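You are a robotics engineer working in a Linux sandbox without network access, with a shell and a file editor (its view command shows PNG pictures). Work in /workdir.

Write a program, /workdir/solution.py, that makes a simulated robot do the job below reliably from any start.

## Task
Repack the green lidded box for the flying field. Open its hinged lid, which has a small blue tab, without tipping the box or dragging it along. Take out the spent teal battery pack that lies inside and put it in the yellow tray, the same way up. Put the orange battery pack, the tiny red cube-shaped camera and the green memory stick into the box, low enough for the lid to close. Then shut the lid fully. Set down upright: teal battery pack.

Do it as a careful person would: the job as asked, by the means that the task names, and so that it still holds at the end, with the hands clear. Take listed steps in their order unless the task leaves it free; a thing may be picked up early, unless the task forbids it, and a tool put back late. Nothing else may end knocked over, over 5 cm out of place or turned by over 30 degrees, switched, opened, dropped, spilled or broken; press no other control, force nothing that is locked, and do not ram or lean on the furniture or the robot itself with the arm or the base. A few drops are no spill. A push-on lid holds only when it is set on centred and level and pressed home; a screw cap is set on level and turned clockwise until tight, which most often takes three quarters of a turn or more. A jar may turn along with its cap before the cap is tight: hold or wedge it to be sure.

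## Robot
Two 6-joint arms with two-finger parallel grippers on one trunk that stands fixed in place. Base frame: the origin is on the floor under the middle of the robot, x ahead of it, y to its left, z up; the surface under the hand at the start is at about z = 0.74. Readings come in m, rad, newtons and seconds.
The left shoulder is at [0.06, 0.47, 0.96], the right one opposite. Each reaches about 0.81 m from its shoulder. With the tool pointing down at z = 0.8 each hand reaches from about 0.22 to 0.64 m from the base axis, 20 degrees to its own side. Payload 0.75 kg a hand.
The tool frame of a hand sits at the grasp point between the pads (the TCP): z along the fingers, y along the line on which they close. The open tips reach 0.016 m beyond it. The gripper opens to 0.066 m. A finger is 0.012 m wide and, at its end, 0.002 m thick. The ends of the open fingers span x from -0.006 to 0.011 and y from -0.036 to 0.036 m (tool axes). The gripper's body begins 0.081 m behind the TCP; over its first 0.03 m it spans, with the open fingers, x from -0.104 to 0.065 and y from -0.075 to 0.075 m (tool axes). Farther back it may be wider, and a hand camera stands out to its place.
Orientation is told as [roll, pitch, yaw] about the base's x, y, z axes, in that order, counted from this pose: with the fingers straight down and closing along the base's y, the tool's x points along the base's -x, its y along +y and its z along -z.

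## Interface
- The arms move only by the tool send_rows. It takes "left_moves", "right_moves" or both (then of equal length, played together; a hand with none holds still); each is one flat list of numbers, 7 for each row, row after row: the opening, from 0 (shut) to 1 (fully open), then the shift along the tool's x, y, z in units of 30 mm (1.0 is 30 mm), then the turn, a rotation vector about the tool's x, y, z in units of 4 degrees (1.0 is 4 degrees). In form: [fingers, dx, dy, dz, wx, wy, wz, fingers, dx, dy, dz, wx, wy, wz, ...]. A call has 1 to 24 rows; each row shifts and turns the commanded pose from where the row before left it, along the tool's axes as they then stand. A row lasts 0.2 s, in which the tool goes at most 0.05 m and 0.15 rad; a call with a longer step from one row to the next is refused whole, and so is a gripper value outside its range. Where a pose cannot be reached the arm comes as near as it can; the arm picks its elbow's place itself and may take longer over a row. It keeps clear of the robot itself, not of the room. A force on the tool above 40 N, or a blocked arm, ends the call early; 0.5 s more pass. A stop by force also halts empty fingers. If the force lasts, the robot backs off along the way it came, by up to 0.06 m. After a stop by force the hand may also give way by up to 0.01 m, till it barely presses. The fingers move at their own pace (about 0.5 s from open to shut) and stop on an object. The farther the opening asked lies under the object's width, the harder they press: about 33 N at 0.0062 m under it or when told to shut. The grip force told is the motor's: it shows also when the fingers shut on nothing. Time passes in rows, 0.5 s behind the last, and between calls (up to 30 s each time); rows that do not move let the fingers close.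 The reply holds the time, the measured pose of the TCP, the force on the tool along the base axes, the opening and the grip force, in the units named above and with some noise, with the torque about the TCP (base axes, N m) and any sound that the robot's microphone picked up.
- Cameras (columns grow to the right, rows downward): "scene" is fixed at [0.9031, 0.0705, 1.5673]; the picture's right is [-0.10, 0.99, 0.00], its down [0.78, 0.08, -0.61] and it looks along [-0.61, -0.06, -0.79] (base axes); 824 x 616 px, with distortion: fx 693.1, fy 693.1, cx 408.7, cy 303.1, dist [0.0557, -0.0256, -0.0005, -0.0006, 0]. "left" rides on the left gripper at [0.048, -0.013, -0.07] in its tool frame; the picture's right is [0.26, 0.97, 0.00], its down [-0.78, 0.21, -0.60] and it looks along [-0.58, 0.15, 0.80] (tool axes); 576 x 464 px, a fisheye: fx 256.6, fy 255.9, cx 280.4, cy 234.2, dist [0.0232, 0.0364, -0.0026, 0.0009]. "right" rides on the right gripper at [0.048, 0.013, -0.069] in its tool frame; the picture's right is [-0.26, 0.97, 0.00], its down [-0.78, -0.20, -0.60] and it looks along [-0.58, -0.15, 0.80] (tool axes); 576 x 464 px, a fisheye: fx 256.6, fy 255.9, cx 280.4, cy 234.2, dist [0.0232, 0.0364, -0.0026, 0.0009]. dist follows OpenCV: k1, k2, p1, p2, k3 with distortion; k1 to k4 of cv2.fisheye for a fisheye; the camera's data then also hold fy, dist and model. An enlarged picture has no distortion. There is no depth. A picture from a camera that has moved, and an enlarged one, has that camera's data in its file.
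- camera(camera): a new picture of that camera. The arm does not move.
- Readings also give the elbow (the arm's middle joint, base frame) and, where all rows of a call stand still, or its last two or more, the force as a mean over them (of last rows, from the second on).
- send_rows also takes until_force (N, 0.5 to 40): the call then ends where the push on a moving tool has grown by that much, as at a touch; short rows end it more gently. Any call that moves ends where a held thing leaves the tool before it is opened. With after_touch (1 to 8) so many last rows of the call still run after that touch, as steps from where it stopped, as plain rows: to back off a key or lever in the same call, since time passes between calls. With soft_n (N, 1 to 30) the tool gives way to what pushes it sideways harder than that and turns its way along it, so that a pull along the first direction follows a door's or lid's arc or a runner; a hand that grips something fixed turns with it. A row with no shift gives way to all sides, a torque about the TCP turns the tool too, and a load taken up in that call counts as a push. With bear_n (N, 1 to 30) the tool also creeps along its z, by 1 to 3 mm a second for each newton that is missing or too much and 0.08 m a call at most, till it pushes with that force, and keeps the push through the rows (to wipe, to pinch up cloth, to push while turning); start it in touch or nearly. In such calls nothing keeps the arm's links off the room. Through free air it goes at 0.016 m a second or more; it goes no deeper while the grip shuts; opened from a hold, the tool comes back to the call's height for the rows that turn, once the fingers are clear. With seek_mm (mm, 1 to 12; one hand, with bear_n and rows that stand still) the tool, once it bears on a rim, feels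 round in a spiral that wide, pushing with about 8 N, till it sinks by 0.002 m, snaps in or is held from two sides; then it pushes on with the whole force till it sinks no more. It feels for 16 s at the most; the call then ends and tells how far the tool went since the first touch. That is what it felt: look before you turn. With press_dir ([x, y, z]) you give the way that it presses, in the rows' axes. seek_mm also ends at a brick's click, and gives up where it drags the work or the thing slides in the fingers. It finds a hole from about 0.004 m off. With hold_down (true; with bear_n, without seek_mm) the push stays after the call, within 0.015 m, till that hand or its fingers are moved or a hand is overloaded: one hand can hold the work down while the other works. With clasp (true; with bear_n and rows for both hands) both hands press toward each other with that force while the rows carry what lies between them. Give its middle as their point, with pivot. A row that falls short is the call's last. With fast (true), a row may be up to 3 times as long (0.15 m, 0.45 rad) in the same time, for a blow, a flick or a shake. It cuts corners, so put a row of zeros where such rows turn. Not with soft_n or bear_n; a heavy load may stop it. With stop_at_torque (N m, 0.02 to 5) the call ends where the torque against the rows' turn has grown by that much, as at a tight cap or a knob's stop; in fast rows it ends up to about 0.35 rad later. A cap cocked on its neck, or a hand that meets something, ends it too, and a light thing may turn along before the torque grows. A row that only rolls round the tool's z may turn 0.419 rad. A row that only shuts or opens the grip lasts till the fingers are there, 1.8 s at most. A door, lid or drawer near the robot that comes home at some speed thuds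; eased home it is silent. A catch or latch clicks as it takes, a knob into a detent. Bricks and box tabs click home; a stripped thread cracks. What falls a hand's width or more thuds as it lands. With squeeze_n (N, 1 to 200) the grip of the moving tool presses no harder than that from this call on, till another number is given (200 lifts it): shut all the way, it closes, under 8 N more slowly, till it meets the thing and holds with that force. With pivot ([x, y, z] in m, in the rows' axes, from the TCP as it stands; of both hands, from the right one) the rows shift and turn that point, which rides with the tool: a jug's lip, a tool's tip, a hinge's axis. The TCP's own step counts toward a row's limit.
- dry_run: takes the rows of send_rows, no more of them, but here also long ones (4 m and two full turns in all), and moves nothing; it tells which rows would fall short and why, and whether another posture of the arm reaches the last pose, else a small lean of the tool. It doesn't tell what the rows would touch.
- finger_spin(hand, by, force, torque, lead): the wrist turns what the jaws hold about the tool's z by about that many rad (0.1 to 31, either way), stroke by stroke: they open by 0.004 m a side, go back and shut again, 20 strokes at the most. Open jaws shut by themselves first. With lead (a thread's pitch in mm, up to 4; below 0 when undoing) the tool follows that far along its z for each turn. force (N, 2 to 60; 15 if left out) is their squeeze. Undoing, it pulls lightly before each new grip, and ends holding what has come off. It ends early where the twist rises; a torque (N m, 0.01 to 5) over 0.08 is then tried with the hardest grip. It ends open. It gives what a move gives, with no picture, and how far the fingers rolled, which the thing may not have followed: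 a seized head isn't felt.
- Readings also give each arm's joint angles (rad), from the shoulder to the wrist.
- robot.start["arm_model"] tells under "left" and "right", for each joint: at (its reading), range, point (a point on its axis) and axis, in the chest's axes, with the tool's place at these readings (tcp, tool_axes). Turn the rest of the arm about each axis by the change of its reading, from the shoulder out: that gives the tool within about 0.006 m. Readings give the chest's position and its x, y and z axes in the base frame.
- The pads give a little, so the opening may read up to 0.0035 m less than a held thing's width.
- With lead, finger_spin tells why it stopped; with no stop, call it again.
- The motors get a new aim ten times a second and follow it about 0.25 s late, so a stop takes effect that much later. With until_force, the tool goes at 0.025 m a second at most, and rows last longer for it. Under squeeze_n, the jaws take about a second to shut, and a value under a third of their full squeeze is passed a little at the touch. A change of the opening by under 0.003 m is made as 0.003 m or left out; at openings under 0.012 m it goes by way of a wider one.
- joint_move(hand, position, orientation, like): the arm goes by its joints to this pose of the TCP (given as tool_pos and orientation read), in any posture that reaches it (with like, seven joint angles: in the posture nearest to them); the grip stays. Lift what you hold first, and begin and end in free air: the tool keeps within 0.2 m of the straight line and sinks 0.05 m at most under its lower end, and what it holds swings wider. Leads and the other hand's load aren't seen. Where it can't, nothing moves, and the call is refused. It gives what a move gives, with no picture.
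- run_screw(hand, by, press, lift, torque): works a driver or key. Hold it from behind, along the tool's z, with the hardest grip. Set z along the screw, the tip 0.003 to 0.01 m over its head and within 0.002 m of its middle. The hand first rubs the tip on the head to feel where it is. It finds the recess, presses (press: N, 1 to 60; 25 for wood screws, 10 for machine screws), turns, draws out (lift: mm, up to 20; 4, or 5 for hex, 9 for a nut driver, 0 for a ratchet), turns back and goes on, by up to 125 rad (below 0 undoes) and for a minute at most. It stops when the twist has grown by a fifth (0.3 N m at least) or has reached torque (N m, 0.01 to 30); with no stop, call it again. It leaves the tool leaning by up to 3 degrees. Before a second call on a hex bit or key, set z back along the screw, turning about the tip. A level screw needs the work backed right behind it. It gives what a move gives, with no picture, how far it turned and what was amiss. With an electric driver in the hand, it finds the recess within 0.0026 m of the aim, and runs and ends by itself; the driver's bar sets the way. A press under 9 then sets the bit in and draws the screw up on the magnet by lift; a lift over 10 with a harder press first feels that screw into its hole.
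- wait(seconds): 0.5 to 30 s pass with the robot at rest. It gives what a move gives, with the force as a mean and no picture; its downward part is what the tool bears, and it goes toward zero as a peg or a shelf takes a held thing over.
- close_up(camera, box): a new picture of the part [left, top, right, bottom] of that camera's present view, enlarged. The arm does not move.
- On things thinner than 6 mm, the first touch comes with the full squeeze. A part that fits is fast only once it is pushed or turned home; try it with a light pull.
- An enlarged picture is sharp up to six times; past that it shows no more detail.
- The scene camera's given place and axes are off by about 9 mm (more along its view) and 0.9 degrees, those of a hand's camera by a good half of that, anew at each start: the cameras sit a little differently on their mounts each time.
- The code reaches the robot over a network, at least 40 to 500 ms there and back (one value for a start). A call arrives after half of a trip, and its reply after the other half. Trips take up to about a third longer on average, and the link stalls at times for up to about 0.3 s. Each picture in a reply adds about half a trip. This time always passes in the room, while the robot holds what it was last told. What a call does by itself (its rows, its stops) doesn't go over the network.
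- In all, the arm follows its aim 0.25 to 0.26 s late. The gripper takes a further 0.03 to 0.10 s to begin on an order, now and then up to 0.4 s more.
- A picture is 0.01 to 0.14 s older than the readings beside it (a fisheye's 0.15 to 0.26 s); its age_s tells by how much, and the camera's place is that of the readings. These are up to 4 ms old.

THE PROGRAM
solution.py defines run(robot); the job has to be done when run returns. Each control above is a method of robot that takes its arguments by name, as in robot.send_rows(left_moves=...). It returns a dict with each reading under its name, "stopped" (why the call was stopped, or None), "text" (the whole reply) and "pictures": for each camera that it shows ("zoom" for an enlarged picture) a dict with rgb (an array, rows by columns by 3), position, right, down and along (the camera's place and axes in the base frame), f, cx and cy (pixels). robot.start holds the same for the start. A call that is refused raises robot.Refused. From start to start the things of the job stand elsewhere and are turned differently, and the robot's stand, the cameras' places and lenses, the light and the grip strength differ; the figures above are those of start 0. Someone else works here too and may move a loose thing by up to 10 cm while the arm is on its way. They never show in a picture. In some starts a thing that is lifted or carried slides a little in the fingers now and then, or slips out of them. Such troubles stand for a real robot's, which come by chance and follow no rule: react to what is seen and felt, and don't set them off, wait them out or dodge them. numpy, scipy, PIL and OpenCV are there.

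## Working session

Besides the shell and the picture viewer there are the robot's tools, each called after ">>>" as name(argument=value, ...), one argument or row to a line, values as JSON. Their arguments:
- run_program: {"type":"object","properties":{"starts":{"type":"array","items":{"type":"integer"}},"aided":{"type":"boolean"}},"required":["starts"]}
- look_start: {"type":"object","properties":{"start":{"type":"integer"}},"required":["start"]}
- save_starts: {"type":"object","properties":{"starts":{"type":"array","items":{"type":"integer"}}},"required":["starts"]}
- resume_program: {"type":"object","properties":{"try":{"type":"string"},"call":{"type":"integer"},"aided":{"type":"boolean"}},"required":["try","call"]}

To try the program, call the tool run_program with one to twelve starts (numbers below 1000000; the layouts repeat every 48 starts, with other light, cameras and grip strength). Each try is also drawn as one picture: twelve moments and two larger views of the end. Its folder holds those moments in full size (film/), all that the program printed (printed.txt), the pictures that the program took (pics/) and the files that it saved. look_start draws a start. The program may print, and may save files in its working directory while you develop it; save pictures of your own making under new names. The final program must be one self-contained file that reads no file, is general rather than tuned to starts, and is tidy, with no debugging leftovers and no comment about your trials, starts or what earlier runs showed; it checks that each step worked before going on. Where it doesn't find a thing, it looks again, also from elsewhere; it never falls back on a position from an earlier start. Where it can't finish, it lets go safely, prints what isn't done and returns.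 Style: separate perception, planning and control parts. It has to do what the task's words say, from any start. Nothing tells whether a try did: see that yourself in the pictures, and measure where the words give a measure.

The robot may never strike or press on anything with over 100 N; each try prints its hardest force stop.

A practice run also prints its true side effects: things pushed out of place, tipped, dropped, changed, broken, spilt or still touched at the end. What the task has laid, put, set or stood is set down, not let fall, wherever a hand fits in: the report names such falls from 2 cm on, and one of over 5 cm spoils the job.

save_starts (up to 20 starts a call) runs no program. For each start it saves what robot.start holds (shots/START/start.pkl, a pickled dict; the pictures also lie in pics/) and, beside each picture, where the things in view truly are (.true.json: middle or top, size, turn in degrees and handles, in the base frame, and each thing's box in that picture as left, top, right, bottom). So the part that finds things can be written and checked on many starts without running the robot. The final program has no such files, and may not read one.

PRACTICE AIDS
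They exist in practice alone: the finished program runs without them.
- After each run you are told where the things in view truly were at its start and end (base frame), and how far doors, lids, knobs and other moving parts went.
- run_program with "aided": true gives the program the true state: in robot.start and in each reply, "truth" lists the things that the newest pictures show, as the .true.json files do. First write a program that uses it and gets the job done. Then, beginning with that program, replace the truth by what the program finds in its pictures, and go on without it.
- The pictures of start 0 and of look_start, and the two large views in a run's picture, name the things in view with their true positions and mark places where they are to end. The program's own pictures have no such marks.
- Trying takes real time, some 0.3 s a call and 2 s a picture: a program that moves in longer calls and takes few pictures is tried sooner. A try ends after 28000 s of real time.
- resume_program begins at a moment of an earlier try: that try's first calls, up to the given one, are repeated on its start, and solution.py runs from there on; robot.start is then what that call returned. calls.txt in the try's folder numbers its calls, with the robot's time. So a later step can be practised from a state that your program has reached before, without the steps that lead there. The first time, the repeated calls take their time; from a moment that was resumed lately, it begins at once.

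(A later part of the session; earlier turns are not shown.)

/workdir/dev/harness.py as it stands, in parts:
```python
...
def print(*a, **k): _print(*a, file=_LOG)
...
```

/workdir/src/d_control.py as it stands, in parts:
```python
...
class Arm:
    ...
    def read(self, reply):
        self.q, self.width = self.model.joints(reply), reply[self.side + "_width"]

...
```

>>> run_program(
  starts=[2,8,3,4,5,6,7,9],
  aided=true,
)

```text
start 2: the program ran to its end; ended at 88 s after 67 calls; force stops 0; side effects: none; picture: runs/037_start2/film.png
truly, at the start (base frame, m): battery safe lid middle [0.51, 0.01, 0.813], turned to -0.0 degrees (shut 0.0, open 115.0); yellow reject tray middle [0.327, -0.278, 0.75], turned -40.0 degrees; battery pack middle [0.344, -0.017, 0.759], turned 84.0 degrees; battery safe middle [0.51, 0.011, 0.775], turned 0.0 degrees; mini camera middle [0.287, 0.193, 0.749], turned 115.0 degrees; memory stick middle [0.302, 0.078, 0.744], turned -24.0 degrees; capacitor middle [0.329, 0.232, 0.751], turned 45.0 degrees; paper cup middle [0.451, 0.295, 0.786], turned 133.0 degrees; capacitor middle [0.387, 0.353, 0.751], turned 96.0 degrees
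truly, at the end (base frame, m): battery safe lid middle [0.504, 0.014, 0.817], turned to 2.6 degrees (shut 0.0, open 115.0); battery pack middle [0.504, 0.014, 0.766], turned 2.0 degrees; yellow reject tray middle [0.327, -0.278, 0.75], turned -40.0 degrees; battery pack middle [0.344, -0.017, 0.759], turned 84.0 degrees; battery safe middle [0.504, 0.014, 0.775], turned 2.0 degrees; mini camera middle [0.287, 0.193, 0.749], turned 115.0 degrees; memory stick middle [0.302, 0.078, 0.744], turned -24.0 degrees; capacitor middle [0.329, 0.232, 0.751], turned 45.0 degrees; paper cup middle [0.451, 0.295, 0.786], turned 133.0 degrees; capacitor middle [0.387, 0.353, 0.751], turned 96.0 degrees; wire reel middle [0.718, 0.189, 0.753], turned -49.0 degrees; half-built quadcopter middle [0.613, 0.384, 0.758], turned 63.0 degrees; speed controller middle [0.494, 0.518, 0.743], turned 31.0 degrees
truly, parts that move: battery safe lid turns from 0 (shut) to 115 (open) degrees: -0 at the start, -0 to 3.2 on the way, 2.6 at the end

start 8: the program ran to its end; ended at 99 s after 68 calls; force stops 0; side effects: none; picture: runs/037_start8/film.png
truly, at the start (base frame, m): battery safe lid middle [0.543, -0.051, 0.813], turned to -0.0 degrees (shut 0.0, open 115.0); yellow reject tray middle [0.495, -0.272, 0.75], turned -108.0 degrees; battery pack middle [0.336, -0.097, 0.759], turned -51.0 degrees; battery safe middle [0.543, -0.05, 0.775], turned 0.0 degrees; mini camera middle [0.325, 0.044, 0.749], turned -21.0 degrees; memory stick middle [0.251, 0.02, 0.744], turned -55.0 degrees; capacitor middle [0.279, 0.282, 0.751], turned 45.0 degrees; paper cup middle [0.401, 0.345, 0.786], turned 133.0 degrees
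truly, at the end (base frame, m): battery safe lid middle [0.538, -0.048, 0.817], turned to 2.6 degrees (shut 0.0, open 115.0); yellow reject tray middle [0.495, -0.272, 0.75], turned -108.0 degrees; battery pack middle [0.336, -0.097, 0.759], turned -51.0 degrees; battery safe middle [0.538, -0.048, 0.775], turned 3.0 degrees; mini camera middle [0.325, 0.044, 0.749], turned -21.0 degrees; memory stick middle [0.251, 0.02, 0.744], turned -55.0 degrees; wire reel middle [0.751, 0.129, 0.753], turned -49.0 degrees; paper cup middle [0.401, 0.345, 0.786], turned 133.0 degrees; capacitor middle [0.279, 0.282, 0.751], turned 45.0 degrees; capacitor middle [0.337, 0.403, 0.751], turned 96.0 degrees; half-built quadcopter middle [0.563, 0.434, 0.758], turned 63.0 degrees
truly, parts that move: battery safe lid turns from 0 (shut) to 115 (open) degrees: -0 at the start, -0 to 3.6 on the way, 2.6 at the end

start 3: the program ran to its end; ended at 94 s after 72 calls; force stops 0; side effects: none; picture: runs/037_start3/film.png
truly, at the start (base frame, m): battery safe lid middle [0.38, -0.051, 0.813], turned to -0.0 degrees (shut 0.0, open 115.0); yellow reject tray middle [0.27, -0.253, 0.75], turned -78.0 degrees; battery pack middle [0.216, -0.082, 0.759], turned 100.0 degrees; battery safe middle [0.38, -0.05, 0.775], turned 0.0 degrees; mini camera middle [0.202, 0.103, 0.749], turned -180.0 degrees; memory stick middle [0.25, 0.068, 0.744], turned -15.0 degrees; capacitor middle [0.229, 0.282, 0.751], turned 45.0 degrees; paper cup middle [0.351, 0.345, 0.786], turned 133.0 degrees
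truly, at the end (base frame, m): battery safe lid middle [0.376, -0.05, 0.817], turned to 2.6 degrees (shut 0.0, open 115.0); battery pack middle [0.376, -0.049, 0.766], turned 3.0 degrees; yellow reject tray middle [0.27, -0.253, 0.75], turned -78.0 degrees; battery pack middle [0.216, -0.082, 0.759], turned 100.0 degrees; battery safe middle [0.376, -0.049, 0.775], turned 3.0 degrees; mini camera middle [0.202, 0.103, 0.749], turned -180.0 degrees; memory stick middle [0.25, 0.068, 0.744], turned -15.0 degrees; capacitor middle [0.229, 0.282, 0.751], turned 45.0 degrees; wire reel middle [0.589, 0.129, 0.753], turned -49.0 degrees; paper cup middle [0.351, 0.345, 0.786], turned 133.0 degrees; half-built quadcopter middle [0.513, 0.434, 0.758], turned 63.0 degrees
truly, parts that move: battery safe lid turns from 0 (shut) to 115 (open) degrees: -0 at the start, -0 to 4.8 on the way, 2.6 at the end

start 4: the program ran to its end; ended at 94 s after 65 calls; force stops 0; side effects: none; picture: runs/037_start4/film.png
truly, at the start (base frame, m): battery safe lid middle [0.524, -0.001, 0.813], turned to -0.0 degrees (shut 0.0, open 115.0); yellow reject tray middle [0.311, -0.219, 0.75], turned 36.0 degrees; battery pack middle [0.306, -0.013, 0.759], turned -178.0 degrees; battery safe middle [0.524, 0.0, 0.775], turned 0.0 degrees; mini camera middle [0.386, 0.118, 0.749], turned 49.0 degrees; memory stick middle [0.312, 0.17, 0.744], turned 154.0 degrees; capacitor middle [0.279, 0.332, 0.751], turned 45.0 degrees; paper cup middle [0.401, 0.395, 0.786], turned 133.0 degrees
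truly, at the end (base frame, m): battery safe lid middle [0.52, 0.001, 0.817], turned to 2.6 degrees (shut 0.0, open 115.0); battery pack middle [0.519, 0.002, 0.766], turned 2.0 degrees; yellow reject tray middle [0.311, -0.219, 0.75], turned 36.0 degrees; battery pack middle [0.306, -0.013, 0.759], turned -178.0 degrees; battery safe middle [0.52, 0.002, 0.775], turned 2.0 degrees; mini camera middle [0.386, 0.118, 0.749], turned 49.0 degrees; memory stick middle [0.312, 0.17, 0.744], turned 154.0 degrees; wire reel middle [0.732, 0.179, 0.753], turned -49.0 degrees; paper cup middle [0.401, 0.395, 0.786], turned 133.0 degrees; capacitor middle [0.279, 0.332, 0.751], turned 45.0 degrees; capacitor middle [0.337, 0.453, 0.751], turned 96.0 degrees; half-built quadcopter middle [0.563, 0.484, 0.758], turned 63.0 degrees
truly, parts that move: battery safe lid turns from 0 (shut) to 115 (open) degrees: -0 at the start, -0 to 3.3 on the way, 2.6 at the end

start 5: the program ran to its end; ended at 101 s after 69 calls; force stops 0; side effects: none; picture: runs/037_start5/film.png
truly, at the start (base frame, m): battery safe lid middle [0.51, -0.099, 0.813], turned to -0.0 degrees (shut 0.0, open 115.0); yellow reject tray middle [0.318, -0.273, 0.75], turned 129.0 degrees; battery pack middle [0.297, -0.104, 0.759], turned -23.0 degrees; battery safe middle [0.51, -0.098, 0.775], turned 0.0 degrees; mini camera middle [0.448, 0.1, 0.749], turned -25.0 degrees; memory stick middle [0.308, -0.037, 0.744], turned 39.0 degrees; capacitor middle [0.329, 0.282, 0.751], turned 45.0 degrees; paper cup middle [0.451, 0.345, 0.786], turned 133.0 degrees
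truly, at the end (base frame, m): battery safe lid middle [0.505, -0.098, 0.817], turned to 2.6 degrees (shut 0.0, open 115.0); battery pack middle [0.505, -0.097, 0.766], turned 1.0 degrees; yellow reject tray middle [0.318, -0.273, 0.75], turned 129.0 degrees; battery pack middle [0.297, -0.104, 0.759], turned -23.0 degrees; battery safe middle [0.505, -0.098, 0.775], turned 1.0 degrees; mini camera middle [0.448, 0.1, 0.749], turned -25.0 degrees; memory stick middle [0.308, -0.037, 0.744], turned 39.0 degrees; wire reel middle [0.718, 0.081, 0.753], turned -49.0 degrees; capacitor middle [0.329, 0.282, 0.751], turned 45.0 degrees; paper cup middle [0.451, 0.345, 0.786], turned 133.0 degrees
truly, parts that move: battery safe lid turns from 0 (shut) to 115 (open) degrees: -0 at the start, -0 to 3.4 on the way, 2.6 at the end

start 6: the program ran to its end; ended at 88 s after 71 calls; force stops 0; side effects: none; picture: runs/037_start6/film.png
truly, at the start (base frame, m): battery safe lid middle [0.495, -0.001, 0.813], turned to -0.0 degrees (shut 0.0, open 115.0); yellow reject tray middle [0.342, -0.204, 0.75], turned 154.0 degrees; battery pack middle [0.28, -0.07, 0.759], turned 92.0 degrees; battery safe middle [0.495, 0.0, 0.775], turned 0.0 degrees; mini camera middle [0.344, 0.134, 0.749], turned -88.0 degrees; memory stick middle [0.33, -0.014, 0.744], turned 92.0 degrees; capacitor middle [0.279, 0.332, 0.751], turned 45.0 degrees; paper cup middle [0.401, 0.395, 0.786], turned 133.0 degrees
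truly, at the end (base frame, m): battery safe lid middle [0.49, 0.0, 0.817], turned to 2.6 degrees (shut 0.0, open 115.0); yellow reject tray middle [0.342, -0.204, 0.75], turned 154.0 degrees; battery pack middle [0.28, -0.07, 0.759], turned 92.0 degrees; battery safe middle [0.49, 0.0, 0.775], turned 2.0 degrees; mini camera middle [0.344, 0.134, 0.749], turned -88.0 degrees; memory stick middle [0.33, -0.014, 0.744], turned 92.0 degrees; wire reel middle [0.703, 0.179, 0.753], turned -49.0 degrees; capacitor middle [0.279, 0.332, 0.751], turned 45.0 degrees; paper cup middle [0.401, 0.395, 0.786], turned 133.0 degrees; capacitor middle [0.337, 0.453, 0.751], turned 96.0 degrees; half-built quadcopter middle [0.563, 0.484, 0.758], turned 63.0 degrees
truly, parts that move: battery safe lid turns from 0 (shut) to 115 (open) degrees: -0 at the start, -0 to 3.4 on the way, 2.6 at the end

start 7: the program ran to its end; ended at 86 s after 67 calls; force stops 0; side effects: none; picture: runs/037_start7/film.png
truly, at the start (base frame, m): battery safe lid middle [0.498, -0.001, 0.813], turned to -0.0 degrees (shut 0.0, open 115.0); yellow reject tray middle [0.423, -0.228, 0.75], turned -54.0 degrees; battery pack middle [0.281, -0.141, 0.759], turned -59.0 degrees; battery safe middle [0.498, 0.0, 0.775], turned 0.0 degrees; mini camera middle [0.337, 0.248, 0.749], turned 16.0 degrees; memory stick middle [0.298, 0.109, 0.744], turned -56.0 degrees; capacitor middle [0.279, 0.332, 0.751], turned 45.0 degrees; paper cup middle [0.401, 0.395, 0.786], turned 133.0 degrees
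truly, at the end (base frame, m): battery safe lid middle [0.493, 0.001, 0.817], turned to 2.6 degrees (shut 0.0, open 115.0); yellow reject tray middle [0.423, -0.228, 0.75], turned -54.0 degrees; battery pack middle [0.281, -0.141, 0.759], turned -59.0 degrees; battery safe middle [0.493, 0.002, 0.775], turned 4.0 degrees; mini camera middle [0.337, 0.248, 0.749], turned 16.0 degrees; memory stick middle [0.298, 0.109, 0.744], turned -56.0 degrees; wire reel middle [0.707, 0.179, 0.753], turned -49.0 degrees; capacitor middle [0.279, 0.332, 0.751], turned 45.0 degrees; paper cup middle [0.401, 0.395, 0.786], turned 133.0 degrees; capacitor middle [0.337, 0.453, 0.751], turned 96.0 degrees; half-built quadcopter middle [0.563, 0.484, 0.758], turned 63.0 degrees
truly, parts that move: battery safe lid turns from 0 (shut) to 115 (open) degrees: -0 at the start, -0 to 3.3 on the way, 2.6 at the end

start 9: the program ran to its end; ended at 89 s after 71 calls; force stops 0; side effects: none; picture: runs/037_start9/film.png
truly, at the start (base frame, m): battery safe lid middle [0.46, 0.08, 0.813], turned to -0.0 degrees (shut 0.0, open 115.0); yellow reject tray middle [0.32, -0.148, 0.75], turned 86.0 degrees; battery pack middle [0.303, 0.034, 0.759], turned 87.0 degrees; battery safe middle [0.46, 0.081, 0.775], turned 0.0 degrees; mini camera middle [0.306, 0.213, 0.749], turned -132.0 degrees; memory stick middle [0.263, 0.259, 0.744], turned -85.0 degrees; capacitor middle [0.279, 0.332, 0.751], turned 45.0 degrees; paper cup middle [0.401, 0.395, 0.786], turned 133.0 degrees
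truly, at the end (base frame, m): battery safe lid middle [0.457, 0.082, 0.817], turned to 2.6 degrees (shut 0.0, open 115.0); battery pack middle [0.457, 0.082, 0.766], turned 3.0 degrees; yellow reject tray middle [0.32, -0.148, 0.75], turned 86.0 degrees; battery pack middle [0.303, 0.034, 0.759], turned 87.0 degrees; battery safe middle [0.457, 0.082, 0.775], turned 3.0 degrees; mini camera middle [0.306, 0.213, 0.749], turned -132.0 degrees; memory stick middle [0.263, 0.259, 0.744], turned -85.0 degrees; capacitor middle [0.279, 0.332, 0.751], turned 45.0 degrees; paper cup middle [0.401, 0.395, 0.786], turned 133.0 degrees; wire reel middle [0.668, 0.26, 0.753], turned -49.0 degrees; capacitor middle [0.337, 0.453, 0.751], turned 96.0 degrees; half-built quadcopter middle [0.563, 0.484, 0.758], turned 63.0 degrees; speed controller middle [0.444, 0.618, 0.743], turned 31.0 degrees
truly, parts that move: battery safe lid turns from 0 (shut) to 115 (open) degrees: -0 at the start, -0 to 3.3 on the way, 2.6 at the end
```

```bash
cd /workdir && python dev/cs.py 037 | cut -c1-600
```

```text
2 63 63d6.5 66d4.2 69d1.5 71d-1.0 71d-1.3 72T1d-1.0 71 |25 71/14f-5y-1d-1.8 71/11f-4y-1 71/10f2y-1 71/8f-1y-1 71/6f-8y-1 70/6f7y-1 71/5f17y-1 71/3L0.8f13y1 70/2L1.3f13y2 71/-0L3.2f4y2 71L2.8 (max 28 R62) 71L2.7  lid 2.6 0.11 box [-6.  1.  0.] y2 t0 lid 2.6
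3 61 61d9.5 64d7.5 66d5.7 69d2.2 70d0.7 72d-1.5 73d-0.8 75T1d-0.5 73 |25 72/13f-7y1d-1.3 72/10f2y1 72/8f-8y1 72/7f-9y1 72/5f-9y1 72/4f4y1 72/4f14y1 72/2L0.8f13y2 72/-0L4.8f-4y3 72L2.6 (max 26 R62) 73L2.6  lid 2.6 0.11 box [-4.  1.  0.] y3 t0 lid 2.6
4 69 70d1.2 71d-0.3 71d-0.8 74T1d-1.0 72 |25 71/12f-6y-1d-1.3 71/9f-5y-1 71/8f-6y-1 71/6f0y-1 71/5f-2y-1 71/4f18y-1 71/2L0.7f7y1 71/2L1.0f19y1 71/-1L3.3f0y2 71L2.8 (max 26 R64) 71L2.6  lid 2.6 0.11 box [-4.  1.  0.] y2 t0 lid 2.6
5 63 63d7.2 65d5.5 68d2.0 71d-0.0 71d-0.5 72d0.2 72 |25 71/13f-4d-0.5 70/10f-4y-1 70/9f-4y-1 70/7f-1y-1 70/6f-8y-1 71/5f10y-1 70/4L0.4f20 70/2L1.2f9y1 70/0L3.3f6y1 70/-1L3.2f4y1 70L3.4 (max 25 R62) 70L3.4  lid 2.6 0.11 box [-5.  0.  0.] y1 t0 lid 2.6
6 62 63d11.7 66d8.0 69d6.0 72d3.0 73d1.7 75d-0.5 76T1d0.2 74 |25 74/14f-8d-0.5 74/12f-1 74/10f2 74/8f-11 74/7f1 74/6f-3 74/5f11 74/3L0.5f9y1 74/2L0.9f18y2 74/0L3.4f7y3 74/-2L3.0f4y2 74L3.0 (max 26 R60) 74L3.2  lid 2.6 0.11 box [-5.  0.  0.] y2 t0 lid 2.6
7 63 63d8.5 66d6.5 69d3.7 72d0.5 73d-1.0 74T1d-0.5 74T1 |25 73/13f-13y1d-0.8 72/10f-7 72/9f-5 72/8f-4 72/7f-3 72/5f-5 72/4f4 72/3L0.5f7y2 72/2L0.8f15y3 72/-0L3.3f-4y4 72L2.6 (max 27 R62) 73L2.6  lid 2.6 0.11 box [-5.  2.  0.] y4 t0 lid 2.6
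8 67 67d4.2 70d2.5 71d-0.5 72d-0.8 74T1d-1.3 73T1 |25 71/11f-10y-1d-1.3 71/9f-10y-1 71/8f-4y-1 71/7f0y-1 71/6f-3y-1 71/5f17y-1 72/4L0.3f21 71/2L1.0f11y2 71/0L3.3f-5y3 71/-1L3.4f-2y3 71L3.6 (max 29 R63) 71L3.6  lid 2.6 0.11 box [-5.  1.  0.] y3 t0 lid 2.6
9 62 62d8.0 65d6.0 68d3.0 70d2.0 71d0.5 72d-1.3 73T1d-1.0 72 |25 71/14f-15d-1.0 72/11f-10 72/10f1 72/9f-9 72/8f1 72/6f-6 72/4f-4 72/4f16 72/2L0.6f8y2 72/2L1.0f19y2 72/-1L3.3f-2y3 72L2.7 (max 26 R63) 72L2.6  lid 2.6 0.11 box [-3.  2.  0.] y3 t0 lid 2.6
```

```bash
cd /workdir && python - <<'E'
import re
for run in ['037_start4','037_start8','037_start2','036_start1']:
    t=open(f'runs/{run}/texts.txt').read()
    c=int(re.search(r'\[(\d+)\] clamp',open(f'runs/{run}/log.txt').read())[1])
    out=[]
    for m in re.finditer(r'\[(\d+)\] (\w+) t: ([\d.]+).*?right_tool_pos: \[(.*?)\]',t,re.S):
        n=int(m[1])
        if c-26<=n<=c+2:
            p=[float(x) for x in m[4].split(',')]
            s='%.0f,%.0f,%.1f'%(p[0]*1e3,p[1]*1e3,p[2]*1e3-740)
            if not out or not out[-1].endswith(s): out.append(f'[{n}]'+s)
    print(run,'clamp at',c,' '.join(out))
E
grep see runs/037_start4/log.txt | cut -c1-150
```

```text
037_start4 clamp at 39 [13]448,-117,254.7 [15]434,-136,157.5 [16]434,-136,157.2 [18]462,-146,121.1 [19]485,-159,112.7 [20]485,-159,112.6 [22]482,-114,58.7 [23]483,-113,57.5 [24]483,-113,57.4 [26]483,-98,58.0 [27]481,-97,56.6 [28]480,-97,58.1 [29]481,-96,59.5 [30]481,-97,61.0 [31]481,-97,61.2 [33]482,-97,62.0 [34]482,-97,62.2 [36]482,-97,62.9 [37]482,-97,63.1 [38]482,-97,63.3 [39]483,-97,63.4 [40]483,-97,63.7 [41]484,-97,64.2
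037_start8 clamp at 39 [13]470,-164,266.9 [15]447,-174,160.2 [16]446,-174,159.7 [18]485,-198,177.0 [19]507,-210,120.1 [20]507,-211,119.6 [22]506,-170,60.1 [23]507,-169,60.0 [25]507,-155,61.9 [26]508,-154,61.0 [27]508,-154,60.7 [28]506,-154,60.0 [29]506,-154,61.3 [30]505,-154,61.7 [31]505,-154,62.0 [33]505,-154,63.1 [34]505,-154,63.3 [36]506,-153,63.6 [37]506,-153,63.8 [38]506,-153,64.0 [39]506,-154,64.1 [40]506,-153,64.6 [41]506,-153,64.2
037_start2 clamp at 36 [10]366,-392,333.1 [11]366,-392,333.2 [12]427,-91,259.9 [13]428,-91,260.2 [15]423,-124,167.7 [16]423,-125,167.4 [18]466,-140,138.8 [19]494,-159,132.7 [20]494,-159,132.2 [22]495,-117,73.3 [23]495,-117,72.8 [25]495,-104,73.1 [26]495,-103,72.5 [27]495,-102,72.7 [28]495,-102,72.6 [30]495,-102,72.2 [31]495,-102,71.9 [32]495,-102,71.8 [33]495,-102,71.7 [34]495,-102,71.6 [36]495,-102,71.5 [37]494,-101,71.8 [38]494,-101,72.2
036_start1 clamp at 40 [14]415,-95,238.4 [16]384,-54,165.1 [17]384,-54,165.2 [19]399,-58,131.5 [20]427,-78,119.4 [21]427,-79,119.1 [23]428,-35,60.7 [24]428,-34,60.4 [27]428,-20,60.4 [28]428,-19,60.4 [29]428,-18,61.8 [30]429,-17,64.7 [31]429,-17,65.1 [33]429,-16,66.9 [34]429,-16,67.3 [35]429,-16,67.4 [37]430,-16,68.2 [38]430,-16,68.4 [39]431,-17,68.4 [40]431,-17,68.5 [41]432,-17,69.1 [42]432,-17,69.6
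[0] see scene  box(-3,-8,0)lid-0.0/-0.0 tra(-2,-9,1) sti(1,-10,0) cam(-4,-8,1)
[0] see left  box(-0,-11,0)lid-0.0/-0.0 tra(-1,-11,-0) ora(0,-9,3) sti(7,-13,-0) cam(1,-11,-0)
[0] see right  box(-1,-9,-0)lid-0.0/-0.0 tra(-2,-8,-0) ora(-1,-7,0) sti(5,-11,-0) cam(-0,-9,-1)
[6] see left  box(-4,-7,-0)lid0.0/-0.0 sti(2,-10,-1) cam(-4,-9,-1)
[9] see left  box(-5,-6,0)lid-0.0/-0.0 sti(2,-8,-1) cam(-4,-7,-1)
[14] see right  box(1,-3,1)lid0.0/-0.0 ora(0,-6,1) sti(4,-10,0) cam(-1,-7,-0)
[17] see right  box(1,-2,0)lid0.0/-0.0 seam ora(0,-5,2) sti(4,-7,0) cam(-1,-5,-0)
[21] see right  box(1,0,0)lid0.0/-0.0 seam tra(2,-0,-1) ora(1,-4,3) sti(4,-5,-0)
[25] see right  box(0,-0,0)lid0.0/-0.0 seam ora(1,-4,0)
[32] see left  box(0,-1,0)lid-0.0/-0.0 tra(1,1,-1) ora(-2,-1,-2) cam(-0,-1,1)
[35] see left  ora(-2,-1,-2) cam(-0,-1,1)
[65] see right  box(1,-0,-0)lid2.6/2.6 seam ora(-3,-1,2) sti(4,-3,-0)
```

```bash
cd /workdir && ls runs/030_start13/pics | grep png | tr '\n' ' ' && grep -n "see\|pick\|stroke" runs/030_start13/log.txt | tail -32 | cut -c1-140; cat mont.py | head -30; du -sh runs; df -h /workdir | tail -1
```

```text
000_left.png 000_right.png 000_scene.png 007_left.png 011_left.png 018_right.png 022_right.png 026_right.png 032_right.png 041_left.png 046_left.png 068_right.png 071_right.png 075_right.png 082_right.png 087_left.png 094_left.png 127_right.png 130_right.png 138_scene.png 151_scene.png 157_right.png 165_right.png 173_right.png 183_right.png 188_right.png 196_right.png 204_right.png 215_right.png 218_right.png 226_right.png 234_right.png 245_right.png 249_right.png 255_right.png 262_right.png 274_right.png 287_scene.png 302_scene.png 28:[70] see left  box(-7,-3,1)lid0.3/-0.0 ora(-6,-2,1) sti(-13,-2,2) cam(-10,-6,0)
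29:[76] see left  sti(-13,-2,2)
52:[104] see right  box(-5,-3,2)lid3.8/2.6 tra(-4,-4,0) ora(-7,-6,-0)
53:[107] see right  box(-6,-2,1)lid2.9/2.6 tra(-3,-4,0) ora(-7,-5,1)
54:[107] stroke right 2.6 58 | box [ 0. -3.  0.] y-1 t0 lid 2.6
56:[113] see scene  box(-7,-2,1)lid60.0/58.2 tra(-4,-3,0) ora(-8,-5,1)
57:[115] stroke right 1.2 105 | box [1. 0. 0.] y0 t0 lid 58.2
59:[124] see scene  box(-7,-2,1)lid105.0/104.6 tra(-3,-3,0) tea(-5,-3,1)
60:[124] pick teal pack right [180. -20.   0.   0.   0.   0.] 0.3 0.5 False | box [1. 0. 0.] y0 t0 lid 104.6
61:[129] see right  box(-6,-2,1)lid105.0/104.6 tra(-2,-3,1) ora(19,7,-81) tea(-6,-2,1) sti(-15,-2,1)
62:[136] see right  box(-6,-2,1)lid105.0/104.6 tra(-1,-3,1) ora(19,5,-84) tea(-6,-2,1)
66:[143] see right  box(-6,-1,1)lid105.0/104.6 tra(-2,-2,1)
69:[152] see right  box(-6,-0,1)lid105.0/104.6 tra(-3,-3,1) tea(-3,-3,1) sti(-14,-1,1)
70:[152] pick orange pack right [  0. -30.   0.  12.   0.   0.] 1.7 5.9 False | box [1. 0. 0.] y0 t0 lid 104.6
71:[156] see right  box(-6,-1,1)lid105.0/104.6 tra(-3,-2,0) ora(-7,-4,-1) tea(-3,-4,1) sti(-12,0,1)
72:[163] see right  ora(-7,-4,1) cam(-10,-3,0)
76:[170] see right  box(-7,-1,1)lid105.0/104.6
79:[180] see right  box(-6,-1,1)lid105.0/104.6 ora(-5,0,1)
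80:[180] pick camera right [180  20  16   0   0   0] 2.1 5.4 False | box [1. 0. 0.] y0 t0 lid 104.6
81:[183] see right  box(-7,-1,1)lid105.0/104.6 cam(-7,-2,1)
82:[190] see right  cam(-7,-2,1)
86:[197] see right  box(-6,-1,1)lid104.9/104.6 ora(-6,-0,1)
89:[207] see right  box(-6,-1,1)lid105.0/104.6 ora(-6,-2,1) cam(-7,-3,-0)
90:[207] pick stick right [  0. -10.   0.   0.   0.   0.] 0.2 0.4 False | box [1. 0. 0.] y0 t0 lid 104.6
91:[211] see right  box(-5,-1,1)lid105.0/104.6 sti(-12,-1,1)
92:[216] see right  sti(-12,-1,1)
96:[223] see right  box(-5,-1,1)lid105.0/104.6 tra(-4,-2,0) tea(-1,-4,0)
100:[234] see right  box(-5,-1,1)lid105.0/104.6 tra(-4,-1,0) tea(-1,-5,0)
101:[236] stroke left 0.5 58 | box [1. 0. 0.] y0 t0 lid 104.6
103:[245] see scene  box(-7,-1,1)lid60.2/60.3 tra(-2,-1,0) tea(-7,-5,1)
104:[245] stroke left 2.5 0 | box [1. 0. 0.] y0 t0 lid 60.3
111:[259] see scene  box(-6,-2,0)lid41.6/-0.0 tra(-2,-1,0) tea(-7,-5,1)
import pickle,numpy as np,cv2
for k in range(4):
    ims=[]
    for s in range(k*12,k*12+12):
        d=pickle.load(open(f'shots/{s}/start.pkl','rb'))
        im=d['pictures']['scene']['rgb'][:,:,::-1].copy()
        im=cv2.resize(im,(618,462),interpolation=cv2.INTER_AREA)
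        cv2.putText(im,str(s),(5,25),0,0.9,(0,255,255),2)
        ims.append(im)
    cv2.imwrite(f'v/m{k}.png',np.vstack([np.hstack(ims[i*3:i*3+3]) for i in range(4)]))
2.6G	runs
/dev/vda        252G  4.3G   77G   6% /
```

```bash
cd /workdir && python - <<'E'
import cv2,numpy as np
p='runs/030_start13/pics/'
ims=[cv2.imread(p+n+'.png') for n in ('262_right','274_right')]
s=cv2.imread(p+'287_scene.png'); s=cv2.resize(s[100:420,200:597],(576,464))
a=cv2.imread(p+'151_scene.png'); a=cv2.resize(a[100:420,200:597],(576,464))
cv2.imwrite('v/a.png',np.vstack([np.hstack(ims),np.hstack([a,s])]))
E
```

```text
(no output)
```

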